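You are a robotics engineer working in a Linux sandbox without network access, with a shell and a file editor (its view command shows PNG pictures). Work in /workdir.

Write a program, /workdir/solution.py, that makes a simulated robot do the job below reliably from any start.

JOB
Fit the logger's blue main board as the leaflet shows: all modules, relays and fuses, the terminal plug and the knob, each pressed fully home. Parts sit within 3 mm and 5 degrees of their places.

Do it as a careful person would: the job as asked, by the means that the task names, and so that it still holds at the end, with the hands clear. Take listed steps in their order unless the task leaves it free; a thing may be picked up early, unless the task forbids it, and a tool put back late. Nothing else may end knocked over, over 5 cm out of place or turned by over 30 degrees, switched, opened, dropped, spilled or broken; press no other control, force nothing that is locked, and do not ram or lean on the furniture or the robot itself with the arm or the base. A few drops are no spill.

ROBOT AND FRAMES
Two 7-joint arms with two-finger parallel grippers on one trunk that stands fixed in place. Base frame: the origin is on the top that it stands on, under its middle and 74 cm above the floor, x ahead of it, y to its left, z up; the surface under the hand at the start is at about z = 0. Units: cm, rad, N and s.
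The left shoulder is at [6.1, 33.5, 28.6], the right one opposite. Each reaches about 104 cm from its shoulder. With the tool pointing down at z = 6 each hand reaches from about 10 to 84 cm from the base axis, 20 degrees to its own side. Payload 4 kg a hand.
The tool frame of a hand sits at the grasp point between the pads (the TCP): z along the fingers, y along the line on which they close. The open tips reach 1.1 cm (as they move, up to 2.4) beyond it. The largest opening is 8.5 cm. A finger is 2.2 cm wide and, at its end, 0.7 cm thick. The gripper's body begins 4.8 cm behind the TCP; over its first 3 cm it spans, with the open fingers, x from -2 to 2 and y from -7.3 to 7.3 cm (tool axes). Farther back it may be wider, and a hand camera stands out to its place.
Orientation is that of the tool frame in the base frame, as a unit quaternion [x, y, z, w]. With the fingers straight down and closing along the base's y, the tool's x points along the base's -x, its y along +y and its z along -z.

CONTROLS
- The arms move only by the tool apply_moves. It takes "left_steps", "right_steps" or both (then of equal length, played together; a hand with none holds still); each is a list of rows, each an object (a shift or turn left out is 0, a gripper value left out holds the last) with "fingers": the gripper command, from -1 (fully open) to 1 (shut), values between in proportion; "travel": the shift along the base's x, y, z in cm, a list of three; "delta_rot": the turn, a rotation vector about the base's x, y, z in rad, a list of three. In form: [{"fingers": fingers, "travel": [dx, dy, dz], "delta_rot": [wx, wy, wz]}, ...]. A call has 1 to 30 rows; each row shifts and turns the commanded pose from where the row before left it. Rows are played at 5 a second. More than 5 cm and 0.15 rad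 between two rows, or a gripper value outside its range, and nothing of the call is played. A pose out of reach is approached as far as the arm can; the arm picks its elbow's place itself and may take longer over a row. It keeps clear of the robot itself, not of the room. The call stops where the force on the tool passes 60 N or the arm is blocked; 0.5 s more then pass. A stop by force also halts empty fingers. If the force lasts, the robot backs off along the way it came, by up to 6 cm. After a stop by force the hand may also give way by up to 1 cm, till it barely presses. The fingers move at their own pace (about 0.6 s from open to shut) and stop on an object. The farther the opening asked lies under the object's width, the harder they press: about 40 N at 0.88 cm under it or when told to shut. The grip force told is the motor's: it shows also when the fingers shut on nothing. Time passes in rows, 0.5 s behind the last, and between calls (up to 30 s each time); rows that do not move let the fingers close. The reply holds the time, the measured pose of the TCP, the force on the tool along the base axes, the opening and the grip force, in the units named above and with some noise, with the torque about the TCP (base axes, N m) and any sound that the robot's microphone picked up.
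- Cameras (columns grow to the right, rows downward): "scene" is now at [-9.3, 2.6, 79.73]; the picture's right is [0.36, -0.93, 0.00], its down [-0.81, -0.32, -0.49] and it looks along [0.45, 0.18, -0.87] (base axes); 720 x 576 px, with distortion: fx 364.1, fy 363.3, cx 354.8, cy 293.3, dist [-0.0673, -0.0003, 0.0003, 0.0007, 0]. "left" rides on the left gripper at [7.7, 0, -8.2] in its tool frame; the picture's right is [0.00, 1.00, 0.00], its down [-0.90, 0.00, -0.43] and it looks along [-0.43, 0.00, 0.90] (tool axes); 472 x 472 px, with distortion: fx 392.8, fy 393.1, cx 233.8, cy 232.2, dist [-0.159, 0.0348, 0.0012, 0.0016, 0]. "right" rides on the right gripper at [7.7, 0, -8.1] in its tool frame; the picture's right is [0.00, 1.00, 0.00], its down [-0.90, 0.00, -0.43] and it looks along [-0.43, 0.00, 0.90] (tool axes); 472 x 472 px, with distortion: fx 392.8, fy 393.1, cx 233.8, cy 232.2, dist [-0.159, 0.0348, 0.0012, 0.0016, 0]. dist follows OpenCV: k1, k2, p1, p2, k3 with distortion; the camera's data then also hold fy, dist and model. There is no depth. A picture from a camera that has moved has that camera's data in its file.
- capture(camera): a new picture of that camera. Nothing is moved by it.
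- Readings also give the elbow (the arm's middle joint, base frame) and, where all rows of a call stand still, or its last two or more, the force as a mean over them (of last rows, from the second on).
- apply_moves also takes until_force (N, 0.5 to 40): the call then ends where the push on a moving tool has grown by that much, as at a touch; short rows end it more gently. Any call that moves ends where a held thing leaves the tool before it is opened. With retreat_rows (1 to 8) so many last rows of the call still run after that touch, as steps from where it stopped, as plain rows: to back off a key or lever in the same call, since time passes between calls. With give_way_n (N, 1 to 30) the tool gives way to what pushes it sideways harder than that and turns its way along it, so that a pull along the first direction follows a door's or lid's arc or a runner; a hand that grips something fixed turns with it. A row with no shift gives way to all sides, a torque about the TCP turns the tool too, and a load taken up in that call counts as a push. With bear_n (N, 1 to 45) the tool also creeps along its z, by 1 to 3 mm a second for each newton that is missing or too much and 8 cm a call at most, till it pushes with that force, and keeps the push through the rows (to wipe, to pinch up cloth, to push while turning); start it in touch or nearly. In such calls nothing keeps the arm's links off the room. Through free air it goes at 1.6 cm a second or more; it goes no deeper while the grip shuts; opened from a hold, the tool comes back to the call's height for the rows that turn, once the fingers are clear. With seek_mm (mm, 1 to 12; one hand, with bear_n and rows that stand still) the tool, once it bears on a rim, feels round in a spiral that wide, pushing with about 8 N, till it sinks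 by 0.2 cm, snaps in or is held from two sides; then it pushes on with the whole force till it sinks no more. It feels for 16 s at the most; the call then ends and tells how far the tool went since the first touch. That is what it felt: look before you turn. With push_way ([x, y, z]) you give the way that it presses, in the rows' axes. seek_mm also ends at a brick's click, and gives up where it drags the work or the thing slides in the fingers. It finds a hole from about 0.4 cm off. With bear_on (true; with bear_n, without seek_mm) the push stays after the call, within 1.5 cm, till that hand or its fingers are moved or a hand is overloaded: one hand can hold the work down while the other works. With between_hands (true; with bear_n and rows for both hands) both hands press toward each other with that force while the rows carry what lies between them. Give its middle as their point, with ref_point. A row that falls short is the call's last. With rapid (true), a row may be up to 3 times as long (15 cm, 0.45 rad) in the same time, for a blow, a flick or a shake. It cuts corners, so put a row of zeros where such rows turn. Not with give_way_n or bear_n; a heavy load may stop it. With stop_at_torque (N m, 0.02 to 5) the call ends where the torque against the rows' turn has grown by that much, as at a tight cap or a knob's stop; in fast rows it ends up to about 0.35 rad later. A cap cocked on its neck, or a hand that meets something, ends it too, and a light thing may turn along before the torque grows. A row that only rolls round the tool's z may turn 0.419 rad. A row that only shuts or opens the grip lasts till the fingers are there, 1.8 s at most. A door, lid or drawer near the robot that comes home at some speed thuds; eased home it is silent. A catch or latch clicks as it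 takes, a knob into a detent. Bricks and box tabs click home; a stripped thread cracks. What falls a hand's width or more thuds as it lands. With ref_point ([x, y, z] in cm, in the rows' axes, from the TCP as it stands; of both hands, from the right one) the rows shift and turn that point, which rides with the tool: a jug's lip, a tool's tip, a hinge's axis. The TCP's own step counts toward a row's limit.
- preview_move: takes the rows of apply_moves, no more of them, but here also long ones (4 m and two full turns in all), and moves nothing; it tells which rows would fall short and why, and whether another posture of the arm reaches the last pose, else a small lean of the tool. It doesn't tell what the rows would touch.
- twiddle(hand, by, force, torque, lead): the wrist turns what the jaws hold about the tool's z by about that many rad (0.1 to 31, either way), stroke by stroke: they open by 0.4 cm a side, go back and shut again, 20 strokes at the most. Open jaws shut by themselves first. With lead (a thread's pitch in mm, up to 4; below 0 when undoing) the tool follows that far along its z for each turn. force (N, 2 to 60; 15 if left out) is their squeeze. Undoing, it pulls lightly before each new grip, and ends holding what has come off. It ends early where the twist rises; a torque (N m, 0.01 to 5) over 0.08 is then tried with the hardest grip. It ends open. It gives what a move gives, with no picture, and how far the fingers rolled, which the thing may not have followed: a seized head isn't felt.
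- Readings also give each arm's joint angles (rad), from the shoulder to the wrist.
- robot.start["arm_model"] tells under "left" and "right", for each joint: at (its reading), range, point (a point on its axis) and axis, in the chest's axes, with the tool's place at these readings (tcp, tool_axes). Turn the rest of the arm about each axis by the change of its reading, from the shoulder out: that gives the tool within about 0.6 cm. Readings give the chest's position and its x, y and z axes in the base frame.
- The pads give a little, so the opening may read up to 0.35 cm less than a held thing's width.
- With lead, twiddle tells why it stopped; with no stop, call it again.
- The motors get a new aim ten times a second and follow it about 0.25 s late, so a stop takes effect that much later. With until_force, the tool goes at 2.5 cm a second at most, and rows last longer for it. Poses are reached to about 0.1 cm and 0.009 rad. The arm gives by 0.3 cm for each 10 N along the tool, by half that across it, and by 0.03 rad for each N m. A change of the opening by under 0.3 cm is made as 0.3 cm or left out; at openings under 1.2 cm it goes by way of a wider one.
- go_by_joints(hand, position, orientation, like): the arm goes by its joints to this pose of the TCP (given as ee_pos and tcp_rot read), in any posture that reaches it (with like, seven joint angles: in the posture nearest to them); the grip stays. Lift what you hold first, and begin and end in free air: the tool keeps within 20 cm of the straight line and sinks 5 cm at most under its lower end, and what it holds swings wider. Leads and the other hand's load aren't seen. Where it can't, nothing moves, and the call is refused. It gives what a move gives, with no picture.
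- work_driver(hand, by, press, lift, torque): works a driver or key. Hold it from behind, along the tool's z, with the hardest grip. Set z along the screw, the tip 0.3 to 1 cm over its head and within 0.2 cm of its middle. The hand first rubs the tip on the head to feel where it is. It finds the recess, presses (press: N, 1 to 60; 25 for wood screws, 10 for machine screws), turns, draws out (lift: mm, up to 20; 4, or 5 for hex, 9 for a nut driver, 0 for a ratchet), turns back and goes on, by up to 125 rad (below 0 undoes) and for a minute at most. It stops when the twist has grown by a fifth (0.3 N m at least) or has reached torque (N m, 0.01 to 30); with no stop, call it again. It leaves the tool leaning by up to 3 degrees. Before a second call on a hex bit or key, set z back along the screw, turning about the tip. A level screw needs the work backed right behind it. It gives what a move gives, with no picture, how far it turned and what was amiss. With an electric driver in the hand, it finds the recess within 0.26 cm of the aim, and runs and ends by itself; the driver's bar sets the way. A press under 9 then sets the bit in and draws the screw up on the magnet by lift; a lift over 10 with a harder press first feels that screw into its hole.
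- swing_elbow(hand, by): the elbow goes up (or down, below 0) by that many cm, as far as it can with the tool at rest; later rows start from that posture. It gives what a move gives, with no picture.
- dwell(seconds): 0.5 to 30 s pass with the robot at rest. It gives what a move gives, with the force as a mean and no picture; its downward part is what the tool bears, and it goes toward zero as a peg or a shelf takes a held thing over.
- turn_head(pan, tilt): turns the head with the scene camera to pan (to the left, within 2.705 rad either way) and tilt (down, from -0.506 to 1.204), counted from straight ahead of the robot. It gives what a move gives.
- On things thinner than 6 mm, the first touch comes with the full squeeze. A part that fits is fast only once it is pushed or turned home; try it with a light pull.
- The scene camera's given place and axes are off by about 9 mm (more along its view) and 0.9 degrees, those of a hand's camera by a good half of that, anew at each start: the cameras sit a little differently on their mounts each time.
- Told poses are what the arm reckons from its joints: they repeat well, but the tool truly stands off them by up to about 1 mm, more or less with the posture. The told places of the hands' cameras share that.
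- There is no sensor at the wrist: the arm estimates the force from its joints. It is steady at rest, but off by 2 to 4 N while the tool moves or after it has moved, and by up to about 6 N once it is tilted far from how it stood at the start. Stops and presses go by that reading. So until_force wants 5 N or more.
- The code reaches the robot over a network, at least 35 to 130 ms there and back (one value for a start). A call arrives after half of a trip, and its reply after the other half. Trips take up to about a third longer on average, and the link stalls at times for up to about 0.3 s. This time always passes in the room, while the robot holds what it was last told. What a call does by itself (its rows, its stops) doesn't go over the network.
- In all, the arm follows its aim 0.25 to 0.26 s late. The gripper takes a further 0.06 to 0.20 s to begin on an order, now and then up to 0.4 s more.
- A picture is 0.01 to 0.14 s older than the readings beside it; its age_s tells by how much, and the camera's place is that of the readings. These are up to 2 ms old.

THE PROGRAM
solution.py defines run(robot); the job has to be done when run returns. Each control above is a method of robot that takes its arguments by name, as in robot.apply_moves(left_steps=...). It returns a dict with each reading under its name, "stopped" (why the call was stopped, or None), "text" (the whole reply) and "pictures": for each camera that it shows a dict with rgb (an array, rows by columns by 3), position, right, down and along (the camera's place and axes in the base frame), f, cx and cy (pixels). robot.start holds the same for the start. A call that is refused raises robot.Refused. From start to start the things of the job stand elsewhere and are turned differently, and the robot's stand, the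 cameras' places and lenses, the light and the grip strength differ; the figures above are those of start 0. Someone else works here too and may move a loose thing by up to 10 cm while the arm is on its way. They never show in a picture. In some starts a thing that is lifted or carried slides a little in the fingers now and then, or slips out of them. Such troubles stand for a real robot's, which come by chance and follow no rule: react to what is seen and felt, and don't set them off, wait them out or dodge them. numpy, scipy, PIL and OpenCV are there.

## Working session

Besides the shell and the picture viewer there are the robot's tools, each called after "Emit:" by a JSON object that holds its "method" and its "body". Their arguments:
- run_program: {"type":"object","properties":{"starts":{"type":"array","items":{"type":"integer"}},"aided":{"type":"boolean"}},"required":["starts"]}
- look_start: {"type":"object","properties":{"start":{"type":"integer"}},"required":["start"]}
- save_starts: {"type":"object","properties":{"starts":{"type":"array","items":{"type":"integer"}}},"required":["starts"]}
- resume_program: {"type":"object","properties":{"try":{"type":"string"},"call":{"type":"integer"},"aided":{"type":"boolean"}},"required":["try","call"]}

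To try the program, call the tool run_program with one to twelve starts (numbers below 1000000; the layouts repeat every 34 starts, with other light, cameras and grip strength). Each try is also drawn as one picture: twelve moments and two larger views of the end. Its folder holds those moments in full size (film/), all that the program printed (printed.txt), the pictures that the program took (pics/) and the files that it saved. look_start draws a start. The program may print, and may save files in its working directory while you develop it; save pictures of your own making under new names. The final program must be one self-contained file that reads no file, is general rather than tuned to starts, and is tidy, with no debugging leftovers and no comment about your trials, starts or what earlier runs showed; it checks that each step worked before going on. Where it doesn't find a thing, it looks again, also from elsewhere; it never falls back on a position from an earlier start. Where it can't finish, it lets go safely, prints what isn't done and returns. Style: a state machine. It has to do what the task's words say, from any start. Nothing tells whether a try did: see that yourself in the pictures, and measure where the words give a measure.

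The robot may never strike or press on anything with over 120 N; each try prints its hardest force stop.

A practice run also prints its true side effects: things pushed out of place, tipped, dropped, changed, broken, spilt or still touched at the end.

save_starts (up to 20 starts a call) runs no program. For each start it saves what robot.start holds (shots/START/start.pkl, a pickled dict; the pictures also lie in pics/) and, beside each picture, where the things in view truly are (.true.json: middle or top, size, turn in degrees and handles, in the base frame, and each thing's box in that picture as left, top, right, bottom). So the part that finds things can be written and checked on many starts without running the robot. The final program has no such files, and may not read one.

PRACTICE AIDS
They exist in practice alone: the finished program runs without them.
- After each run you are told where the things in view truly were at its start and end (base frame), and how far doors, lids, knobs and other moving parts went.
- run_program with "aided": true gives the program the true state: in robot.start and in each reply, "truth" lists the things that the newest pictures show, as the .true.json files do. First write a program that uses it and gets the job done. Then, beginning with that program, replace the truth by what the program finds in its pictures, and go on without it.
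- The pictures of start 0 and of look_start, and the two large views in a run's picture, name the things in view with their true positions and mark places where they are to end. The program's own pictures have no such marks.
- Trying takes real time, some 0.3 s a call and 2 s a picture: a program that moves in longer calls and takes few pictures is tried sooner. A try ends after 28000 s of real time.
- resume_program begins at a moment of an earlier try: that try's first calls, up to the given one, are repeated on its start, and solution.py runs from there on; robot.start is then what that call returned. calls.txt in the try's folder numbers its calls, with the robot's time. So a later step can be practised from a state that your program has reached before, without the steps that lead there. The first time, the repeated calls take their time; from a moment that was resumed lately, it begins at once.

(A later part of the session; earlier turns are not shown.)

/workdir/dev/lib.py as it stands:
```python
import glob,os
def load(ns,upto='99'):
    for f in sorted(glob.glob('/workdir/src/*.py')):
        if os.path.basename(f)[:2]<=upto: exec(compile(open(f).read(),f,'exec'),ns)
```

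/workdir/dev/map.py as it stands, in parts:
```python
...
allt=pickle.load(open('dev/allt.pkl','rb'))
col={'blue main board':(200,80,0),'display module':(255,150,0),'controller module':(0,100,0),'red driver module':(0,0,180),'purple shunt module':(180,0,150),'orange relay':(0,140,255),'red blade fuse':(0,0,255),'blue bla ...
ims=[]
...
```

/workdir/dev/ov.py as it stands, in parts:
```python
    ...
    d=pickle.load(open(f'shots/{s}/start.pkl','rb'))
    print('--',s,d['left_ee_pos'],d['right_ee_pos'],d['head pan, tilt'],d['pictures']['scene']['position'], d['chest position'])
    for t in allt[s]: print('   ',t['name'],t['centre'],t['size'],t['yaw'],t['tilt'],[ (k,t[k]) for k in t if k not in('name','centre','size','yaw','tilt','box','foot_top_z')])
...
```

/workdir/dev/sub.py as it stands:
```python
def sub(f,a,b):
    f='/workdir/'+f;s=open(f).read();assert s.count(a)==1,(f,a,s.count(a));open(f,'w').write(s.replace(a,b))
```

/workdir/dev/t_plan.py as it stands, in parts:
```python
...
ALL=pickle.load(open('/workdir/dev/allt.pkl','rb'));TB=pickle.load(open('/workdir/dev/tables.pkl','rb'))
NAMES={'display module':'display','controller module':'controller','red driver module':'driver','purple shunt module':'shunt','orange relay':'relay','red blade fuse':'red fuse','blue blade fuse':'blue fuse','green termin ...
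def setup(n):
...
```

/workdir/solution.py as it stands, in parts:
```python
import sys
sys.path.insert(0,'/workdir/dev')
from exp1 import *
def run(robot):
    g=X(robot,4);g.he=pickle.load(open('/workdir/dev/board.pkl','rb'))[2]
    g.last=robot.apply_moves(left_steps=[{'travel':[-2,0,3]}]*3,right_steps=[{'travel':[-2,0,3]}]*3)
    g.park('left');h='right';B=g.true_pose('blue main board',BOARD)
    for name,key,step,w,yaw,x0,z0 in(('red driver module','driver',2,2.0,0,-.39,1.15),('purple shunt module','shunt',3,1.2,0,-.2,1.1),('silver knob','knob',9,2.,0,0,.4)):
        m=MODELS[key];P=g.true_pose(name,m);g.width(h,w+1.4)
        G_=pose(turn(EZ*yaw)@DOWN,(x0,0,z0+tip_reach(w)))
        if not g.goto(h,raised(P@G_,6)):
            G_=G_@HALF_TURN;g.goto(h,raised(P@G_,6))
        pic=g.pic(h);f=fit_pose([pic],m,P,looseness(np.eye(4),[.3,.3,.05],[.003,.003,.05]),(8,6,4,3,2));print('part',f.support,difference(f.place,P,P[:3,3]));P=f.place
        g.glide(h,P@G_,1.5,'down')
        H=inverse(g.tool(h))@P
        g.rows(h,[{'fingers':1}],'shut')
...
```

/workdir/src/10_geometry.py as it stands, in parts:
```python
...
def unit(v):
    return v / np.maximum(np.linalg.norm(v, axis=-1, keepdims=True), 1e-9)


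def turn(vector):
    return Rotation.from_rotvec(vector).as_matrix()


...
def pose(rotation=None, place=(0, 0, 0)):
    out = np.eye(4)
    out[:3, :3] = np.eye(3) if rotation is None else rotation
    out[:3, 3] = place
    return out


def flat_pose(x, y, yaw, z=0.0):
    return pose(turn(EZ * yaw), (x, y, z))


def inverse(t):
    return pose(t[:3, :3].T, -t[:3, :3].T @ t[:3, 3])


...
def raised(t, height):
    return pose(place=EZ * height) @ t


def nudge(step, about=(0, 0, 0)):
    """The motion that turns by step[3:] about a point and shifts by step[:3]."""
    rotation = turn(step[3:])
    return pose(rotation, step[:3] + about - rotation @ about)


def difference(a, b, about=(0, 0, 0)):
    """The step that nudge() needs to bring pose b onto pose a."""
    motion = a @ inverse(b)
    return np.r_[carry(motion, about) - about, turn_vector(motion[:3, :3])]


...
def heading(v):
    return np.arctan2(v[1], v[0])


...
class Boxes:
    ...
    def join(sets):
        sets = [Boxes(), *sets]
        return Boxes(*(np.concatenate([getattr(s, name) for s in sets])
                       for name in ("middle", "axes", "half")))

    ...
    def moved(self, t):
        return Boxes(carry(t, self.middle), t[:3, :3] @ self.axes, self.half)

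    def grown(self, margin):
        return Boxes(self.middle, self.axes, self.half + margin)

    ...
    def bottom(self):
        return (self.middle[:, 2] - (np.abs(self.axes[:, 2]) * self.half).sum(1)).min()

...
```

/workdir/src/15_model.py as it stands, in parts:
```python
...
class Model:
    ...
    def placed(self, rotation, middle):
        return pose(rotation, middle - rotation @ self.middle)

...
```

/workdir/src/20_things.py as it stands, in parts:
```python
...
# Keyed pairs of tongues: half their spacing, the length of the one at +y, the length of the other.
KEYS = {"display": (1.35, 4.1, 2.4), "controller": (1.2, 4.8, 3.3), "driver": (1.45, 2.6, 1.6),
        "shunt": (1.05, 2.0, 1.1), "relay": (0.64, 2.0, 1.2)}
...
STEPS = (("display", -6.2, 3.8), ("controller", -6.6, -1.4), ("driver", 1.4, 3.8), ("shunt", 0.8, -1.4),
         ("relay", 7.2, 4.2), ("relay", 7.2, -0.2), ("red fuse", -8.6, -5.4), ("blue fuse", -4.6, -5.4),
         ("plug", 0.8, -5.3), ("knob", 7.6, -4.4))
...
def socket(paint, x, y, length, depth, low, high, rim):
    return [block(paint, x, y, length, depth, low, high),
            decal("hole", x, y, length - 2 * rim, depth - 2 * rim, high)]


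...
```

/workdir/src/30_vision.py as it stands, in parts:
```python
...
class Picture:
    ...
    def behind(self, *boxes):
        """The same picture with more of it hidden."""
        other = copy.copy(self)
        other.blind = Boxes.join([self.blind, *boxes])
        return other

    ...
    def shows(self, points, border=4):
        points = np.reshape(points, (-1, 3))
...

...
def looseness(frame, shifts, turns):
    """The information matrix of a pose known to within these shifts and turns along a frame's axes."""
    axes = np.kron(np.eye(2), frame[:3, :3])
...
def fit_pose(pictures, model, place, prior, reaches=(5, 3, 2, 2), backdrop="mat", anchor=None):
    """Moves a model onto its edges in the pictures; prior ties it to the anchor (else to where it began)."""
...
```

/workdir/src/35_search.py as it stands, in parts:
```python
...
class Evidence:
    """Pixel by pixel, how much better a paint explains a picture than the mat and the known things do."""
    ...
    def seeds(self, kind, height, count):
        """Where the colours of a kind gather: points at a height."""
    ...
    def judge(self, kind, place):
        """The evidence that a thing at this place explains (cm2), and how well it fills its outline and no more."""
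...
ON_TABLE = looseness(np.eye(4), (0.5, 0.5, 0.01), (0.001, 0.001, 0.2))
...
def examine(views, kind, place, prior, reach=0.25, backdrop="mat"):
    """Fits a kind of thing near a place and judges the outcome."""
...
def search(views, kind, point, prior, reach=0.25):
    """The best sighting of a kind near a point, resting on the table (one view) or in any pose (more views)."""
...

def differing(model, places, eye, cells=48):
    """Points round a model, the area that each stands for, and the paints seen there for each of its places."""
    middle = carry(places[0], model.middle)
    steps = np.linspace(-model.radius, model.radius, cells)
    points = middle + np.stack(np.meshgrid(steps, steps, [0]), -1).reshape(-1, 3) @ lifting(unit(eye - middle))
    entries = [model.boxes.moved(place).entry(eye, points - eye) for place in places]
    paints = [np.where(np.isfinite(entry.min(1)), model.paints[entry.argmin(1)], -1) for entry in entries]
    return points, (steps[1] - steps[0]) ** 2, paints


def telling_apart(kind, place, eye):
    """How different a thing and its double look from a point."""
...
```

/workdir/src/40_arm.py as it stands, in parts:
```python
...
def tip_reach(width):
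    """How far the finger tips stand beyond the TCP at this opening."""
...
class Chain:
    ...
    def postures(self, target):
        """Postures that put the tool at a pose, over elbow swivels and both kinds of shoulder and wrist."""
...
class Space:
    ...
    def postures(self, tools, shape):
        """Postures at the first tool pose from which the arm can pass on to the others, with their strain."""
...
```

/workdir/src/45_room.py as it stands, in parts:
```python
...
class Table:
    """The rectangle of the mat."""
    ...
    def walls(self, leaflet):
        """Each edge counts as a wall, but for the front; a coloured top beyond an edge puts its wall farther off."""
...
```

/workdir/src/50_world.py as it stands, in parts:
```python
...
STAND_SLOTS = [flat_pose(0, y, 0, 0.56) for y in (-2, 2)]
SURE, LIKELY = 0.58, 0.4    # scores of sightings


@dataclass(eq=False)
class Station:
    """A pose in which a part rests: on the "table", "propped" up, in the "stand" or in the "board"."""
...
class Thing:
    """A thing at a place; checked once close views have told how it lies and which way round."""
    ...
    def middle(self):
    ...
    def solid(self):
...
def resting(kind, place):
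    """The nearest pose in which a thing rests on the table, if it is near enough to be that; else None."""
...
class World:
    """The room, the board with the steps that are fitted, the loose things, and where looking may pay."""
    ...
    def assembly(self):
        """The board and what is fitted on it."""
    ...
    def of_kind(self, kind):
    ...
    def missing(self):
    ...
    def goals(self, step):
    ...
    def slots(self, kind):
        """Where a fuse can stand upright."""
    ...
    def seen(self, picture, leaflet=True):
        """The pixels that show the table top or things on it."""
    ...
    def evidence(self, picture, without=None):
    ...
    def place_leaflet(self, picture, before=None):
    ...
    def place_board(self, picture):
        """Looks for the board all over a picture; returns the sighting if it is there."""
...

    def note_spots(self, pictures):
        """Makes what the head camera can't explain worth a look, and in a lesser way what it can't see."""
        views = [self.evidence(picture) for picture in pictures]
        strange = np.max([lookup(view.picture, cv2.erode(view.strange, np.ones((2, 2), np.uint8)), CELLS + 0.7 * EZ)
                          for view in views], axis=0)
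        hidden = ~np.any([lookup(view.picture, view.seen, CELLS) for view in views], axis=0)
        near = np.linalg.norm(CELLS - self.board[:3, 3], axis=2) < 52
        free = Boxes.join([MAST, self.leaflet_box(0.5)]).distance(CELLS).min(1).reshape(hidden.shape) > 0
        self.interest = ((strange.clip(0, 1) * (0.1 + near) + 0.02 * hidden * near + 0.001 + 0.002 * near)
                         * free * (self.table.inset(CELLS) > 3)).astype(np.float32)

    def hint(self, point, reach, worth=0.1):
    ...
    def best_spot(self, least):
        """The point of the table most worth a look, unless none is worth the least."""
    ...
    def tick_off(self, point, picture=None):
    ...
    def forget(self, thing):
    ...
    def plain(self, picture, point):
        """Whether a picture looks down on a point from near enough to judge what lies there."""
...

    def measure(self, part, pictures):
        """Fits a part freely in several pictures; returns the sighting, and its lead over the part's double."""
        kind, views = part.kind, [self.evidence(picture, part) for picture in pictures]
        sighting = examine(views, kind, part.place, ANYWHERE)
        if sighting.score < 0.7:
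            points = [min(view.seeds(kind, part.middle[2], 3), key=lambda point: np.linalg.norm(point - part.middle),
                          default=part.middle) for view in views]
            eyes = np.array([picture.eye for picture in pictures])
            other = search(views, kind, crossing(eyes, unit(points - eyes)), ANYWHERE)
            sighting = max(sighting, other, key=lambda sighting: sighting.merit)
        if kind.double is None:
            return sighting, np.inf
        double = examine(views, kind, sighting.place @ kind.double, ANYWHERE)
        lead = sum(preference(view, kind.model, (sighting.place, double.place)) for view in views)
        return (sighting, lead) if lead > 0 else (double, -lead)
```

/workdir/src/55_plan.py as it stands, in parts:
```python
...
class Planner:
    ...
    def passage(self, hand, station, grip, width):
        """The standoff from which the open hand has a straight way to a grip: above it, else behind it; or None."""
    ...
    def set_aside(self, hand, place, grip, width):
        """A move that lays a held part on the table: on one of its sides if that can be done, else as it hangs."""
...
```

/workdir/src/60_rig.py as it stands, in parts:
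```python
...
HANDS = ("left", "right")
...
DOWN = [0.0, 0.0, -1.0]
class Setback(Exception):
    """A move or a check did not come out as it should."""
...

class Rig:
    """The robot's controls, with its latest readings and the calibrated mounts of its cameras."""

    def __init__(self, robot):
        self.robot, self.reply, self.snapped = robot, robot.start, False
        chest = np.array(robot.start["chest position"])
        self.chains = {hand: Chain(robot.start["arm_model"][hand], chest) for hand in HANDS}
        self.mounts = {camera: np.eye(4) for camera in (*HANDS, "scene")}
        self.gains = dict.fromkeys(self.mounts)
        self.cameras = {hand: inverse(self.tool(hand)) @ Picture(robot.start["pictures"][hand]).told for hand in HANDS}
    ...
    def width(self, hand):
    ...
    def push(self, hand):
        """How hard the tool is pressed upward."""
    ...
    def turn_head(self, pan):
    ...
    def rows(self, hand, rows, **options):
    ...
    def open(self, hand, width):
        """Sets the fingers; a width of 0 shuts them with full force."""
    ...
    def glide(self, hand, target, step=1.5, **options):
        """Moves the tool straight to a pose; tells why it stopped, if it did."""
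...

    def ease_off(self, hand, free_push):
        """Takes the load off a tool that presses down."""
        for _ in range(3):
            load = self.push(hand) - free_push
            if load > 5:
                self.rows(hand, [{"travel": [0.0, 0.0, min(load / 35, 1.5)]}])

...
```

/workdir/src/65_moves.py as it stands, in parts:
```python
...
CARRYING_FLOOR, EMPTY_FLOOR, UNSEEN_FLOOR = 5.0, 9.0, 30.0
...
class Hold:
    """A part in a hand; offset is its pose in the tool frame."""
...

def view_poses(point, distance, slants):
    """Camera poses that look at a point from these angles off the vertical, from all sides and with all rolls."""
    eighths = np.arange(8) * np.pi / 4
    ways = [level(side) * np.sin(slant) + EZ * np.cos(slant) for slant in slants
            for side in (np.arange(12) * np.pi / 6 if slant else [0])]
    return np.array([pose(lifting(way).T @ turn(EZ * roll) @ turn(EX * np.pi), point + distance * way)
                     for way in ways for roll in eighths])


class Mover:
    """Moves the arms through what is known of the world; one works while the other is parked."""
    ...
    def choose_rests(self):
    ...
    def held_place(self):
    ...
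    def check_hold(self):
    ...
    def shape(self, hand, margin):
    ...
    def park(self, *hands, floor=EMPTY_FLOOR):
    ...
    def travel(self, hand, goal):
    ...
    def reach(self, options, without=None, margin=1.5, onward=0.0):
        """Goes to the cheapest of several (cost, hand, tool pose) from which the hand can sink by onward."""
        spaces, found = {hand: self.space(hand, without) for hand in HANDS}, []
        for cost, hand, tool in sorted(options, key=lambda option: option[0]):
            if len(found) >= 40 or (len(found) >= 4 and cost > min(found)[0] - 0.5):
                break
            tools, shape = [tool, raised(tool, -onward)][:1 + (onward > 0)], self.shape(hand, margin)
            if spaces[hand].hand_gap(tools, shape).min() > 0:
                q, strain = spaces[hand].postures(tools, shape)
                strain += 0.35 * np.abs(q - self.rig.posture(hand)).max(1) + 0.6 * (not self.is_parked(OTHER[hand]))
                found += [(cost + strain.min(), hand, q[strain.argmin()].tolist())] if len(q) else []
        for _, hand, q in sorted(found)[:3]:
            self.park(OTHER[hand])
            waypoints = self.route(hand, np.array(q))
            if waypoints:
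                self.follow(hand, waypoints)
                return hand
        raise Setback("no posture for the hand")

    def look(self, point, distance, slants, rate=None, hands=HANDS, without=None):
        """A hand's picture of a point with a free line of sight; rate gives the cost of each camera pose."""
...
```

```bash
cd /workdir && export OMP_NUM_THREADS=1 OPENBLAS_NUM_THREADS=1 && cat > src/70_job.py <<'EOF'
# ---------------------------------------------------------------------------- the job

PATIENCE = 14       # setbacks allowed for each step
CLOSE, FAR = 17.0, 30.0     # how far a hand camera stays from what it measures, and from what it looks for
CLEAR_LEAD = 0.12   # the lead over its double that tells which way round a part lies
NEAR_BOARD = looseness(np.eye(4), (0.3, 0.3, 0.1), (0.004, 0.004, 0.02))
ROUGH_BOARD = looseness(np.eye(4), (1.0, 1.0, 1.0), (0.03, 0.03, 0.1))
FLAT_BOARD = looseness(np.eye(4), (3.0, 3.0, 0.02), (0.0005, 0.0005, 0.2))
KNOWN_BOARD = looseness(np.eye(4), (0.02, 0.02, 0.02), (0.0005, 0.0005, 0.0005))
FINGERS_DOWN = pose(turn(EY * np.pi))


class Job:
    """The state machine: each state does one stage of the job, checks it and returns the next state."""

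    def __init__(self, robot):
        self.rig, self.world = Rig(robot), World()
        self.mover = Mover(self.rig, self.world)
        self.pan = robot.start["head pan, tilt"][0]
        self.step = self.part = self.move = self.fixture = self.trouble = None
        self.setbacks, self.banned, self.duds = 0, set(), []

    def run(self):
        state = self.survey
        while state is not None:
            try:
                state = state()
            except Setback as setback:
                self.setbacks, self.trouble = self.setbacks + 1, setback
                state = self.after_setback(state)

    def after_setback(self, state):
        if isinstance(self.trouble, Dropped):
            self.mover.hold = None
        if self.setbacks > PATIENCE:
            return self.finish
        return state if self.step is None else self.recover

    @property
    def kind(self):
        return KINDS[STEPS[self.step][0]]

    # -------------------------------------------------------------- getting to know the table

    def scan(self):
        """Head pictures to both sides and, last, of the middle."""
        pictures = []
        for side in (-0.8, 0.8, 0.0):
            self.rig.turn_head(self.pan + side)
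            pictures.append(self.rig.picture("scene"))
        return pictures

    def place_room(self, pictures):
        world = self.world
        world.table = Table(pictures)
        sighting = next(filter(None, map(world.place_board, pictures[::-1])), None)
        if sighting:
            world.place_leaflet(pictures[-1])
        world.walls = world.table.walls(world.leaflet)
        return sighting

    def survey(self):
        """Finds table, board and leaflet with the head camera and parks the arms."""
        sighting = self.place_room(self.scan())
        self.mover.choose_rests()
        self.mover.park(*HANDS, floor=UNSEEN_FLOOR)
        if not sighting:
            raise Setback("the main board is not to be seen")
        self.pan = heading(self.world.board[:3, 3] - HEAD[:3])
        if not self.place_room(self.scan()) or self.world.leaflet is None:
            raise Setback("the main board or the leaflet is not to be seen")
        return self.calibrate

    def calibrate_hand(self, hand):
        rig, world, pictures, fits = self.rig, self.world, [], []

        def novelty(cameras):
            turns = [np.einsum("nij,ij->n", cameras[:, :3, :3], picture.pose[:3, :3]) for picture in pictures]
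            return sum(3 * np.exp(trace - 3) for trace in turns)

        for _ in range(7):
            picture = self.mover.look(world.board[:3, 3] + 2.5 * EZ, 27, (0.55,) if pictures else (0, 0.3, 0.55),
                                      novelty, (hand,))
            view = Evidence(picture, world.seen(picture))
            sighting = search([view], BOARD_KIND, world.board[:3, 3] + DECK * EZ, ROUGH_BOARD, 0.7) \
                if not fits else examine([view], BOARD_KIND, world.board, ROUGH_BOARD, 0.7)
            if sighting.fit.support > 0.5:
                pictures.append(picture)
                fits.append(sighting.fit)
                flat = flat_pose(*sighting.place[:2, 3], heading(sighting.place[:3, 0]))
                rig.mounts[hand], world.board = calibrate(pictures, fits, flat, FLAT_BOARD)
            if len(fits) == 4:
                break
        misses = [difference(picture.told @ rig.mounts[hand] @ inverse(picture.pose) @ fit.place, world.board,
                             world.board[:3, 3])[:3] for picture, fit in zip(pictures, fits)]
        if len(fits) < 4 or np.abs(misses).max() > 0.3:
            raise Setback(f"the {hand} camera's pictures of the board do not agree")

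    def calibrate(self):
        """Works out from pictures of the board how each camera sits on its mount."""
        rig, world = self.rig, self.world
        for hand in HANDS:
            self.calibrate_hand(hand)
        self.mover.park(*HANDS)
        pictures, board = self.scan(), world.board
        sighting = search([Evidence(pictures[-1], world.seen(pictures[-1]))], BOARD_KIND, board[:3, 3] + DECK * EZ,
                          ROUGH_BOARD)
        rig.mounts["scene"] = calibrate(pictures[-1:], [sighting.fit], board, KNOWN_BOARD)[0]
        for picture in pictures:
            picture.pose = picture.told @ rig.mounts["scene"]
        world.place_leaflet(pictures[-1], world.leaflet)
        world.table = Table(pictures)
        world.walls = world.table.walls(world.leaflet)
        world.note_spots(pictures)
        return self.take_stock

    def look_at(self, spot):
        """Notes what lies round a spot of the table; returns the picture, unless no hand gets there."""
        try:
            picture = self.mover.look(spot + EZ, FAR, (0, 0.35, 0.7), lambda cameras: 3 * (1 + cameras[:, 2, 2]))
        except Unreachable:
            self.world.tick_off(spot)
            return None
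        self.world.observe(picture)
        self.world.tick_off(spot, picture)
        return picture

    def take_stock(self):
        """Looks at all that stands out from the mat."""
        while self.world.missing() and (spot := self.world.best_spot(1.5)) is not None:
            self.look_at(spot)
        return self.next_step

    def review_room(self):
        """Follows the board and the leaflet if they have been moved."""
        world, before = self.world, self.world.board
        picture = self.rig.picture("scene")
        in_view = picture.shows(carry(before, BOARD.points[::40])).mean()
        if world.place_board(picture) and np.abs(difference(world.board, before, before[:3, 3])).max() < 0.8:
            world.board = before
        world.place_leaflet(picture, world.leaflet)
        return picture, in_view

    # -------------------------------------------------------------- one step of the leaflet

    def next_step(self):
        """Takes up the first step that isn't done."""
        self.step = next((step for step in range(len(STEPS)) if step not in self.world.fitted), None)
        self.setbacks, self.banned, self.duds = 0, set(), []
        return self.final_check if self.step is None else self.find

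    def suspect(self, picture, kind):
        """Notes something in a part's colours that doesn't lie flat on the table, unless it proved a dud."""
        for point in self.world.evidence(picture).seeds(kind, 1.2, 3):
            if self.world.plain(picture, point) and all(np.linalg.norm(point - dud) > 2.5 for dud in self.duds):
                self.world.loose.append(Thing(kind, kind.model.placed(np.eye(3), point), "propped"))
                return

    def look_for(self, kind):
        """Searches the likely spots, then what the head camera shows anew, then the rest of the table."""
        world = self.world
        for least in (0.6, 0.6, 0.15):
            while not world.of_kind(kind) and (spot := world.best_spot(least)) is not None:
                picture = self.look_at(spot)
                if picture is not None and not world.of_kind(kind) and kind is self.kind:
                    self.suspect(picture, kind)
            if world.of_kind(kind):
                return
            self.mover.park(*HANDS)
            world.note_spots(self.scan())
            world.hint(world.board[:3, 3], 10, 0.01)
        self.duds = []
        raise Setback("it is nowhere to be seen")

    def find(self):
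        """Picks out the part for this step."""
        self.look_for(self.kind)
        self.part = min(self.world.of_kind(self.kind), key=lambda thing: (not thing.checked, thing.where != "table"))
        return self.inspect

    def inspect(self):
        """Measures the part in close pictures until it is clear how it lies and which way round."""
        world, part, pictures = self.world, self.part, []

        def rate(cameras):
            ways = unit(cameras[:, :3, 3] - part.middle)
            cost = sum(8 * np.maximum(ways @ unit(picture.eye - part.middle) - 0.7, 0) for picture in pictures)
            if part.kind.double is None or part.checked:
                return cost + 0 * ways[:, 0]
            telling = np.repeat([telling_apart(part.kind, part.place, eye) for eye in cameras[::8, :3, 3]], 8)
            return cost + 3 * (1 - telling / telling.max())

        pictures.append(self.mover.look(part.middle, CLOSE + 3, (0, 0.3, 0.6), lambda cameras: 3 + 3 * cameras[:, 2, 2],
                                        without=part))
        world.observe(pictures[0], None if part.where == "table" else part)
        if part not in world.loose:
            return self.find
        for _ in range(3):
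            pictures.append(self.mover.look(part.middle, CLOSE, (0.5, 0.8, 1.1), rate, without=part))
            sighting, lead = world.measure(part, pictures)
            if sighting.score < LIKELY:
                self.duds.append(part.middle)
                world.forget(part)
                world.hint(part.middle, 11, 0.02)
                return self.find
            part.place = sighting.place
            if lead > CLEAR_LEAD:
                break
        world.settle(part, self.step, pictures)
        return self.press if part.where == "board" else self.plan

    def plan(self):
        """Chooses the next move of the part."""
        world, part = self.world, self.part
        if part.kind in FUSES and not world.of_kind(KINDS["stand"]) and self.setbacks < 3:
            self.look_for(KINDS["stand"])
        self.review_room()
        planner = self.mover.planner(part.kind, part, self.banned)
        self.move = planner.plan(Station(part.place, part.where), world.goals(self.step), world.slots(part.kind))
        if self.move is None:
            self.banned = set()
            raise Setback("there is no way to take it")
        return self.pick

    def standoff(self, station, grip):
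        """The tool pose from which the hand has a free way to the part at a station."""
        tool = self.mover.planner(self.kind, self.part).passage(self.move.hand, station, grip, self.move.width)
        if tool is None:
            raise Setback("there is no room for the fingers")
        return tool

    def pick(self):
        """Checks from above that the part is still there, grips it and lifts it."""
        rig, mover, world, part, move, hand = self.rig, self.mover, self.world, self.part, self.move, self.move.hand
        rig.open(hand, move.width + GAPE)
        mover.travel(hand, move.postures[0])
        picture = rig.picture(hand)
        if not world.confirm(part, picture):
            return self.inspect
        world.observe(picture, part)
        tool = part.place @ move.grip
        rig.glide(hand, self.standoff(Station(part.place, part.where), move.grip))
        self.banned.add(move.key)
        if rig.sink(hand, tool, 10):
            raise Setback("the fingers met something on their way to the part")
        rig.open(hand, 0)
        if not -0.4 < rig.width(hand) - move.width < 0.25:
            rig.open(hand, move.width + GAPE)
            raise Setback("the fingers did not close on the part")
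        mover.hold = Hold(hand, part.kind, pinched(inverse(rig.tool(hand)) @ part.place, move.grip), rig.width(hand))
        world.forget(part)
        world.hint(part.middle, 9, 0.005)
        if rig.glide(hand, raised(rig.tool(hand), STANDOFF)):
            raise Setback("the part would not lift")
        self.measure_hold(rig.picture(hand))
        self.banned.discard(move.key)
        return self.carry

    def measure_hold(self, picture):
        """Follows the part in the fingers."""
        mover, hold = self.mover, self.mover.hold
        mover.check_hold()
        tool = self.rig.tool(hold.hand)
        fit = fit_held(picture, hold.kind, tool, mover.held_place())
        if fit.support < 0.3:
            raise Setback("the part is not in the fingers as it should be")
        hold.offset = inverse(tool) @ fit.place

    def carry(self):
        """Takes the part to above its next station."""
        end = self.move.end
        self.mover.travel(self.move.hand, self.move.postures[1])
        return self.insert if end.where in SOCKETS else self.set_down

    def let_go(self, station):
        """Opens the fingers and draws the hand back; the part is then at the station."""
        rig, mover, hand = self.rig, self.mover, self.move.hand
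        place, grip = mover.held_place(), inverse(mover.hold.offset)
        clear = mover.planner(self.kind).passage(hand, Station(place, station.where), grip, self.move.width)
        mover.hold = None
        self.part = Thing(self.kind, station.place, station.where, checked=True)
        self.world.loose.append(self.part)
        rig.open(hand, self.move.width + GAPE)
        rig.glide(hand, raised(rig.tool(hand), STANDOFF) if clear is None else clear, 1.0)

    def set_down(self):
        """Lowers the part till it touches the table."""
        rig, mover, world, move, hand = self.rig, self.mover, self.world, self.move, self.move.hand
        picture = rig.picture(hand)
        self.measure_hold(picture)
        world.observe(picture.behind(self.kind.model.hull.grown(0.3).moved(mover.held_place())))
        grip = inverse(mover.hold.offset)
        self.standoff(move.end, grip)
        free_push = rig.push(hand)
        rig.sink(hand, raised(move.end.place @ grip, 0.3), 8)
        rig.glide(hand, raised(rig.tool(hand), -0.7), 0.06, until_force=5)
        rig.ease_off(hand, free_push)
        if mover.held_place()[2, 3] - move.end.place[2, 3] > 0.5:
            raise Setback("something is under the part")
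        self.let_go(move.end)
        return self.inspect

    def sight_socket(self):
        """Measures the held part and its socket in one picture; returns the pose in which the part is home."""
        world, end = self.world, self.move.end
        picture = self.rig.picture(self.move.hand)
        self.measure_hold(picture)
        picture = picture.behind(self.kind.model.solid.grown(0.1).moved(self.mover.held_place()))
        motion = world.follow_board(picture) if end.where == "board" else world.follow_stand(picture)
        if motion is None:
            raise Setback(f"the {end.where} is not where it was")
        end.place = motion @ end.place
        return end.place

    def line_up(self, heights):
        """Brings the part down to each height over the rim of its socket, making up for the arm's errors."""
        hand, home = self.move.hand, self.move.end.place
        for height in heights:
            if self.rig.glide(hand, raised(home, self.kind.lead + height) @ inverse(self.mover.hold.offset), 0.8,
                              until_force=10):
                return

    def depth(self):
        """How far the held part is below the rim of its socket."""
        return self.move.end.place[2, 3] + self.kind.lead - self.mover.held_place()[2, 3]

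    def insert(self):
        """Lines the part up over its socket and pushes it in; where it meets the rim, it looks again or feels."""
        rig, hand, end = self.rig, self.move.hand, self.move.end
        force = 7 if end.where == "stand" else 20 + 12 * (-rig.tool(hand)[2, 2] - 1)
        self.sight_socket()
        for attempt in range(4):
            self.standoff(end, inverse(self.mover.hold.offset))
            self.line_up([0.9])
            self.sight_socket()
            self.line_up([0.6, 0.4, 0.25])
            rig.snapped, free_push = False, rig.push(hand)
            rig.glide(hand, raised(rig.tool(hand), self.depth() - self.kind.lead - force / 30), 0.08, until_force=force)
            if not rig.snapped and self.depth() < 0.3 and attempt:
                rig.ease_off(hand, free_push)
                rig.rows(hand, [{}] * 3, bear_n=force, seek_mm=2 + attempt, push_way=DOWN)
            rig.ease_off(hand, free_push)
            if rig.snapped or self.depth() > 0.3:
                self.let_go(end)
                return self.inspect if end.where == "stand" else self.verify if rig.snapped else self.press
        self.banned.add(self.move.key)
        raise Setback("the part does not go into its socket")

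    def press(self):
        """Pushes the part home from above with the shut fingers."""
        rig, mover, model = self.rig, self.mover, self.kind.model
        top = self.world.seat(self.step) @ pose(place=(self.kind.clasps[0].frame[0, 3], 0, model.high[2]))
        tools = [(3 * abs(lean) + (quarter % 2 == 0), top @ pose(turn(EZ * quarter * np.pi / 2) @ turn(EY * lean))
                  @ FINGERS_DOWN @ pose(place=-EZ * tip_reach(0))) for quarter in range(4) for lean in (0, -0.3, 0.3)]
        for hand in HANDS:
            rig.open(hand, 0)
        hand = mover.reach([(cost, hand, raised(tool, 4)) for cost, tool in tools for hand in HANDS], self.part, 0.1, 3.6)
        free_push = rig.push(hand)
        rig.glide(hand, raised(rig.tool(hand), -2.6), until_force=10)
        rig.glide(hand, raised(rig.tool(hand), -3.0), 0.1, until_force=34)
        rig.glide(hand, raised(rig.tool(hand), 5.0))
        return self.verify

    def verify(self):
        """Measures how the part sits on the board."""
        world, seat = self.world, self.world.seat(self.step)
        picture = self.mover.look(carry(seat, self.kind.model.middle), CLOSE, (0.75, 0.95), without=self.part)
        if world.follow_board(picture.behind(self.part.solid.grown(0.3))) is None:
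            raise Setback("the board is not where it was")
        if not world.is_home(self.step, picture):
            raise Setback("the part is not home")
        world.forget(self.part)
        world.fitted.add(self.step)
        return self.next_step

    # -------------------------------------------------------------- setbacks and the end

    def back_off(self):
        """Raises each hand that is low over the table."""
        for hand in HANDS:
            tool = self.rig.tool(hand)
            height = self.mover.shape(hand, 0).moved(tool).bottom()
            if height < 7:
                self.rig.glide(hand, raised(tool, 7.5 - height), 1.0, until_force=25)

    def recover(self):
        """Gets clear, lays down a part that is still held and starts the step anew."""
        mover, hold = self.mover, self.mover.hold
        self.back_off()
        self.review_room()
        if hold is None:
            return self.find
        mover.check_hold()
        self.move = mover.planner(hold.kind).set_aside(hold.hand, mover.held_place(), inverse(hold.offset), hold.width)
        if self.move is None:
            raise Setback("there is no place to lay the part down")
        return self.carry

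    def final_check(self):
        """Looks over the whole board."""
        return self.finish

    def finish(self):
        """Lets go, takes the hands away and tells what is left undone."""
        try:
            self.back_off()
            self.mover.park(*HANDS)
        except Setback as setback:
            print(f"The arms could not be parked: {setback}.")
        undone = [name for step, (name, _, _) in enumerate(STEPS) if step not in self.world.fitted]
        print(f"Not fitted: {', '.join(undone)} ({self.trouble})." if undone else "All parts are fitted.")


def run(robot):
    Job(robot).run()
EOF
python3 - <<'EOF'
import sys; sys.path.insert(0,'/workdir/dev')
from sub import sub
sub('src/60_rig.py','''class Rig:''','''class Unreachable(Setback):
    """No arm can get there."""


class Rig:''')
sub('src/65_moves.py','raise Setback("no posture for the hand")','raise Unreachable("no posture for the hand")')
sub('src/60_rig.py','''    def ease_off(self, hand, free_push):''','''    def sink(self, hand, target, force):
        """Glides down to a pose in two legs, the last one slow; tells why it stopped, if it met something."""
        way = self.tool(hand)[:3, 3] - target[:3, 3]
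        near = pose(place=way * min(1, 1.5 / np.linalg.norm(way))) @ target
        return self.glide(hand, near, 0.5, until_force=force) or self.glide(hand, target, 0.3, until_force=force)

    def ease_off(self, hand, free_push):''')
sub('src/65_moves.py','''def view_poses(''','''def pinched(offset, grip):
    """A part's pose in the tool frame once the pads have centred it and turned it flat between them."""
    planned = inverse(grip)
    step = difference(offset, planned, planned[:3, 3])
    return nudge(step * (1, 0, 1, 0, 1, 0), planned[:3, 3]) @ planned


def view_poses(''')
sub('src/35_search.py','''def differing(model''','''def fit_held(picture, kind, tool, place):
    """Fits a part between the pads, where it may have slid and swung."""
    steady = looseness(tool, (0.04, 0.06, 0.04), (0.01, 0.02, 0.01))
    fit = fit_pose([picture], kind.model, place, steady, (6, 4, 3, 2), None)
    return fit


def differing(model''')
sub('src/50_world.py','''    def measure(self, part, pictures):''','''    def confirm(self, part, picture):
        """Whether a part is still in its place; the place is then made to suit this picture."""
        view = self.evidence(picture, part)
        prior = ON_TABLE if part.where == "table" else looseness(np.eye(4), (0.1, 0.1, 0.03), (0.01, 0.01, 0.02))
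        sighting = examine([view], part.kind, part.place, prior)
        if sighting.fit.support < 0.35 or view.judge(part.kind, sighting.place).quality < 0:
            return False
        part.place = sighting.place
        return True

    def settle(self, part, step, pictures):
        """Tells what a measured part rests on."""
        part.checked, laid = True, resting(part.kind, part.place)
        if laid is not None:
            part.place, part.where = fit_pose(pictures, part.kind.model, laid, ON_TABLE, (3, 2, 2)).place, "table"
            return
        part.where = "propped"
        for station in self.goals(step) + self.slots(part.kind):
            step = difference(part.place, station.place, station.place[:3, 3])
            if np.hypot(*step[:2]) < 0.3 and step[2] < part.kind.lead - 0.2 and np.linalg.norm(step[3:]) < 0.27:
                part.where = station.where

    def follow_board(self, picture):
        """Makes the board's place suit a close picture; returns its motion, or None if it isn't there."""
        picture = picture.behind(*(thing.solid.grown(0.1) for thing in self.assembly()[1:]))
        fit = fit_pose([picture], BOARD, self.board, NEAR_BOARD, (7, 4, 3, 2))
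        if fit.support < 0.45:
            return None
        motion, self.board = fit.place @ inverse(self.board), fit.place
        return motion

    def follow_stand(self, picture):
        """The same for the fuse stand."""
        for stand in self.of_kind(KINDS["stand"])[-1:]:
            fit = fit_pose([picture], stand.kind.model, stand.place, ON_STAND, (7, 4, 3, 2))
            if fit.support > 0.45:
                motion, stand.place = fit.place @ inverse(stand.place), fit.place
                return motion
        return None

    def is_home(self, step, picture):
        """Whether a slanting picture shows a step's part at the bottom of its socket."""
        kind, seat = KINDS[STEPS[step][0]], self.seat(step)
        others = [thing.solid for thing in self.assembly()[1:] if not np.allclose(thing.place, seat)]
        picture = picture.behind(BOARD.solid.moved(self.board).grown(-0.1), *others)
        prior = looseness(seat, (0.02, 0.02, 0.5), (0.03, 0.03, 0.02))
        fit = fit_pose([picture], kind.model, seat, prior, (7, 4, 3, 2), None)
        return fit.support > 0.4 and abs(fit.place[2, 3] - seat[2, 3]) < 0.2

    def measure(self, part, pictures):''')
sub('src/50_world.py','''SURE, LIKELY = 0.58, 0.4    # scores of sightings
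''','''SURE, LIKELY = 0.58, 0.4    # scores of sightings
NEAR_BOARD = looseness(np.eye(4), (0.3, 0.3, 0.1), (0.004, 0.004, 0.02))
ON_STAND = looseness(np.eye(4), (0.3, 0.3, 0.03), (0.001, 0.001, 0.1))
''')
sub('src/70_job.py','NEAR_BOARD = looseness(np.eye(4), (0.3, 0.3, 0.1), (0.004, 0.004, 0.02))\n','')
EOF
cat > dev/build.py <<'EOF'
import glob
parts=[open(f).read().rstrip('\n') for f in sorted(glob.glob('/workdir/src/*.py'))]
open('/workdir/solution.py','w').write(parts[0]+'\n\n'+'\n\n\n'.join(parts[1:])+'\n')
EOF
cat > dev/devrun.py <<'EOF'
"""dev wrapper: logs states, records replies (log.pkl), checkpoints; replay offline with dev/replay.py"""
import sys,os,pickle,time,io,traceback,re,json
sys.path.insert(0,'/workdir/dev')
import lib;lib.load(globals())
np.set_printoptions(precision=2,suppress=True,linewidth=220)
NAMES={'display module':'display','controller module':'controller','red driver module':'driver','purple shunt module':'shunt','orange relay':'relay','red blade fuse':'red fuse','blue blade fuse':'blue fuse','green terminal plug':'plug','silver knob':'knob','fuse stand':'stand','blue main board':'board','logger leaflet':'leaflet'}
KN={id(v):k for k,v in KINDS.items()};KN[id(BOARD_KIND)]='board'
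def nm(k): return KN[id(k)]
def pp(P): return '(%.2f %.2f %.2f y%.1f t%.1f)'%(*P[:3,3],np.degrees(heading(P[:3,0])),np.degrees(np.arccos(np.clip(P[2,2],-1,1))))
class Rec:
    """wraps the robot"""
    def __init__(s,r,keep=True):
        s.r=r;s.start=r.start;s.Refused=r.Refused;s.n=0;s.pics=0;s.t=r.start.get('time',0);s.truth={};s.f=open('log.pkl','wb') if keep else None;s.put(('start',{},r.start));s.real=0
    def put(s,x):
        if s.f: pickle.dump(x,s.f);s.f.flush()
    def __getattr__(s,name):
        def f(**kw):
            s.n+=1;t0=time.time()
            try: o=getattr(s.r,name)(**kw)
            except s.Refused as e: s.put((name,kw,str(e)));raise
            finally: s.real+=time.time()-t0
            o=dict(o);s.put((name,kw,o));s.t=o.get('time',s.t);s.pics+=name=='capture'
            if o.get('stopped'): print('     #%d %s STOP %s'%(s.n,name,o['stopped'][:230]))
            if o.get('heard'): print('     #%d heard %s'%(s.n,o['heard']))
            if name=='capture' and o.get('truth'): s.truth=o['truth']
            return o
        return f
class P(pickle.Pickler):
    def persistent_id(s,o):
        if isinstance(o,Kind): return nm(o)
        if isinstance(o,Rec): return 'robot'
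def loadck(b,robot):
    class U(pickle.Unpickler):
        def persistent_load(s,k): return robot if k=='robot' else BOARD_KIND if k=='board' else KINDS[k]
    return U(io.BytesIO(b)).load()
def after(cls,name,fn):
    old=getattr(cls,name) if cls else globals()[name]
    def new(*a,**k):
        r=old(*a,**k);fn(r,*a,**k);return r
    if cls: setattr(cls,name,new)
    else: globals()[name]=new
J=[None]
def rec(): return J[0].rig.robot
def tru(kind,place):
    c=carry(place,kind.model.middle);T=[t for t in rec().truth if NAMES.get(t['name'])==nm(kind)]
    if not T: return ''
    t=min(T,key=lambda t:np.linalg.norm(t['centre']-c));return ' TRUE d%s y%.0f t%.0f'%(c-t['centre'],t['yaw'],t['tilt'])
exec(open('/workdir/dev/hooks.py').read())
STATES=['survey','calibrate','take_stock','next_step','find','inspect','plan','pick','carry','set_down','insert','press','verify','recover','final_check','finish']
STATES+=[n for n in EXTRA_STATES if hasattr(Job,n)]
CK=[]
def wrap(name):
    old=getattr(Job,name)
    def new(s):
        r=s.rig.robot;J[0]=s
        print('[%s] step %s #%d pic %d t %.0f real %.0f (robot %.0f)'%(name,s.step,r.n,r.pics,r.t,time.time()-T0,r.real),flush=True)
        if r.f:
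            tb=s.world.table
            if tb is not None: pics=tb.__dict__.pop('pictures',None)
            b=io.BytesIO();P(b).dump(s)
            if tb is not None and pics: tb.pictures=pics
            pickle.dump((r.n,name,r.pics,b.getvalue()),open('ck.pkl','ab'))
        try: return old(s)
        except Setback as e: print('  !! SETBACK in %s step %s #%d: %s'%(name,s.step,r.n,str(e)[:200]));SB.append((s.step,name,str(e)[:50]));raise
    new.__name__=name;setattr(Job,name,new)
SB=[]
for n in STATES: wrap(n)
T0=time.time()
job_run=run
def summary(r):
    print('SUMMARY calls %d pics %d t %.0f real %.0f (robot %.0f) fitted %d setbacks %s'%(r.n,r.pics,r.t,time.time()-T0,r.real,len(J[0].world.fitted),SB))
def run(robot):
    global T0;T0=time.time();SB.clear()
    r=Rec(robot)
    try: job_run(r)
    except Exception: traceback.print_exc(file=sys.stdout)
    summary(r)
def checkpoints(folder):
    f=open(folder+'/ck.pkl','rb');out=[]
    while True:
        try: out.append(pickle.load(f))
        except EOFError: return out
def resume(robot,folder,call,state=None,edit=None):
    n,name,pics,b=[c for c in checkpoints(folder) if c[0]==call and state in(None,c[1])][0]
    r=Rec(robot);r.n=n;r.pics=pics;job=loadck(b,r);J[0]=job
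    if edit: edit(job)
    job.survey=getattr(job,name) if name!='survey' else job.survey
    try: job.run()
    except Exception: traceback.print_exc(file=sys.stdout)
    summary(r)
EOF
cat > dev/hooks.py <<'EOF'
EXTRA_STATES=[]
def sg(s): return 'g%.1f q%.2f s%.2f n%d sc%.2f'%(s.gain,s.quality,s.fit.support,s.fit.count,s.score)
after(World,'place_board',lambda r,w,p:print('   board',r and (pp(r.place),sg(r),tru(BOARD_KIND,r.place))))
after(World,'place_leaflet',lambda r,w,p,b=None:print('   leaflet',w.leaflet is not None and pp(w.leaflet)) if w.leaflet is not b else None)
after(None,'calibrate',lambda r,p,f,b,pr:print('   calib sup %.2f'%f[-1].support,difference(r[0],np.eye(4))*(1,1,1,57,57,57),pp(r[1])))
_obs=World.observe
def observe(w,p,busy=None):
    old=list(w.loose);t=time.time();_obs(w,p,busy)
    for x in w.loose:
        if x not in old: print('   + %s %s%s pic %d'%(nm(x.kind),pp(x.place),tru(x.kind,x.place),rec().pics))
    for x in old:
        if x not in w.loose: print('   - %s %s%s pic %d'%(nm(x.kind),pp(x.place),tru(x.kind,x.place),rec().pics))
World.observe=observe
after(World,'measure',lambda r,w,part,p:print('   measure %s %s %s lead %.2f%s pic %d'%(nm(part.kind),pp(r[0].place),sg(r[0]),r[1],tru(part.kind,r[0].place),rec().pics)))
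after(World,'settle',lambda r,w,part,*a:print('   settle',part.where,pp(part.place),tru(part.kind,part.place)))
after(World,'confirm',lambda r,w,part,p:print('   confirm',r,pp(part.place),tru(part.kind,part.place),'pic',rec().pics))
after(World,'follow_board',lambda r,w,p:print('   follow_board',None if r is None else difference(r,np.eye(4),w.board[:3,3])*(1,1,1,57,57,57),'sup %.2f'%LAST[0].support))
after(World,'follow_stand',lambda r,w,p:print('   follow_stand',r is not None,pp(LAST[0].place),'sup %.2f'%LAST[0].support))
after(World,'is_home',lambda r,w,step,p:print('   is_home',step,r,difference(inverse(w.seat(step))@LAST[0].place,np.eye(4))*(1,1,1,57,57,57),'sup %.2f n %d pic %d'%(LAST[0].support,LAST[0].count,rec().pics)))
LAST=[None]
after(None,'fit_pose',lambda r,*a,**k:LAST.__setitem__(0,r))
after(None,'fit_held',lambda r,p,kind,tool,place,*a:print('   held',difference(inverse(tool)@r.place,inverse(tool)@place,carry(inverse(tool)@place,kind.model.middle))*(1,1,1,57,57,57),'sup %.2f n %d pic %d'%(r.support,r.count,rec().pics)))
def tl(T): return '%d%s'%(np.degrees(np.arccos(np.clip(-T[2,2],-1,1)))+.5,'' if abs(T[2,0])<.05 else 'h' if T[2,0]>0 else 'l')
after(Planner,'plan',lambda m,pl,st,*a:print('   plan',m and '%s w%.2f %s>%s %s %s cost %.1f'%(m.hand,m.width,tl(st.place@m.grip),tl(m.end.place@m.grip),m.end.where,pp(m.end.place),m.cost)))
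def rows_log(r,rig,hand,rows,**k):
    j=J[0];s=''
    if j.mover.hold and j.move and j.mover.held_place()[2,3]-j.move.end.place[2,3]<2.2 and np.linalg.norm((j.mover.held_place()-j.move.end.place)[:2,3])<1:
        e=j.move.end.place;print('     #%d rel'%rec().n,difference(inverse(e)@j.mover.held_place(),np.eye(4))*(1,1,1,57,57,57),'F',rig.reply[hand+'_contact_force'],'w',rig.width(hand),k or '')
    elif len(rows)==1 and rows[0].get('fingers')==1: print('     #%d shut w %.2f F %s'%(rec().n,rig.width(hand),rig.reply[hand+'_contact_force']))
after(Rig,'rows',rows_log)
EOF
cat > dev/use_dev.sh <<'EOF'
printf 'import sys\nsys.path.insert(0,"/workdir/dev")\nfrom devrun import run\n' > /workdir/solution.py
EOF
sh dev/use_dev.sh; python3 -c "import solution"
df -h /workdir | tail -1
```

```text
/dev/vda        252G  1.8G   80G   3% /
```

Emit:
{"method": "run_program", "body": {"starts": [4], "aided": true}}

```text
start 4: the program ran to its end; ended at 271 s after 239 calls; force stops 0; side effects: none; picture: runs/012_start4/film.png
truly, at the start (base frame, cm): blue main board middle [29.7, 1.8, 2.1], turned -85.0 degrees; display module middle [35.5, 26.0, 0.9], turned 10.0 degrees; controller module middle [38.9, 47.8, 0.9], turned -141.0 degrees; red driver module middle [38.0, -36.2, 1.4], turned -69.0 degrees; purple shunt module middle [25.1, -19.3, 1.0], turned 109.0 degrees; orange relay middle [32.5, -26.6, 1.1], turned -168.0 degrees; orange relay middle [7.7, -17.7, 1.1], turned -140.0 degrees; red blade fuse middle [24.5, 20.1, 0.2], turned -80.0 degrees; blue blade fuse middle [7.8, 7.4, 0.2], turned 140.0 degrees; green terminal plug middle [38.7, -17.4, 0.8], turned -58.0 degrees; silver knob middle [32.4, -19.0, 0.9], turned -103.0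 degrees; logger leaflet middle [53.8, 2.0, 13.3], turned -84.0 degrees; fuse stand middle [27.5, 36.5, 0.6], turned -90.0 degrees
truly, at the end (base frame, cm): blue main board middle [29.7, 1.8, 2.1], turned -85.0 degrees; display module middle [35.5, 26.0, 0.9], turned 10.0 degrees; controller module middle [38.9, 47.8, 0.9], turned -141.0 degrees; red driver module middle [38.0, -36.2, 1.4], turned -69.0 degrees; purple shunt module middle [25.1, -19.3, 1.0], turned 109.0 degrees; orange relay middle [32.5, -26.6, 1.1], turned -168.0 degrees; orange relay middle [7.7, -17.7, 1.1], turned -140.0 degrees; red blade fuse middle [24.5, 20.1, 0.2], turned -80.0 degrees; blue blade fuse middle [7.8, 7.4, 0.2], turned 140.0 degrees; green terminal plug middle [38.7, -17.4, 0.8], turned -58.0 degrees; silver knob middle [32.4, -19.0, 0.9], turned -103.0 degrees
 agree
[calibrate] step None #139 pic 62 t 181 real 103 (robot 67)
  !! SETBACK in calibrate step None #153: the left camera's pictures of the board do not agree
[calibrate] step None #153 pic 69 t 194 real 114 (robot 72)
  !! SETBACK in calibrate step None #167: the left camera's pictures of the board do not agree
[calibrate] step None #167 pic 76 t 205 real 124 (robot 78)
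  !! SETBACK in calibrate step None #181: the left camera's pictures of the board do not agree
[calibrate] step None #181 pic 83 t 215 real 134 (robot 83)
  !! SETBACK in calibrate step None #195: the left camera's pictures of the board do not agree
[calibrate] step None #195 pic 90 t 228 real 146 (robot 88)
  !! SETBACK in calibrate step None #209: the left camera's pictures of the board do not agree
[calibrate] step None #209 pic 97 t 241 real 158 (robot 94)
  !! SETBACK in calibrate step None #223: the left camera's pictures of the board do not agree
[calibrate] step None #223 pic 104 t 253 real 170 (robot 99)
  !! SETBACK in calibrate step None #237: the left camera's pictures of the board do not agree
[finish] step None #237 pic 111 t 266 real 182 (robot 105)
Not fitted: display, controller, driver, shunt, relay, relay, red fuse, blue fuse, plug, knob (the left camera's pictures of the board do not agree).
SUMMARY calls 239 pics 111 t 271 real 183 (robot 107) fitted 0 setbacks [(None, 'calibrate', "the left camera's pictures of the board do not agr"), (None, 'calibrate', "the left camera's pictures of the board do not agr"), (None, 'calibrate', "the left camera's pictures of the board do not agr"), (None, 'calibrate', "the left camera's pictures of the board do not agr"), (None, 'calibrate', "the left camera's pictures of the board do not agr"), (None, 'calibrate', "the left camera's pictures of the board do not agr"), (None, 'calibrate', "the left camera's pictures of the board do not agr"), (None, 'calibrate', "the left camera's pictures of the board do not agr"), (None, 'calibrate', "the left camera's pictures of the board do not agr"), (None, 'calibrate', "the left camera's pictures of the board do not agr"), (None, 'calibrate', "the left camera's pictures of the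 board do not agr"), (None, 'calibrate', "the left camera's pictures of the board do not agr"), (None, 'calibrate', "the left camera's pictures of the board do not agr"), (None, 'calibrate', "the left camera's pictures of the board do not agr"), (None, 'calibrate', "the left camera's pictures of the board do not agr")]
```

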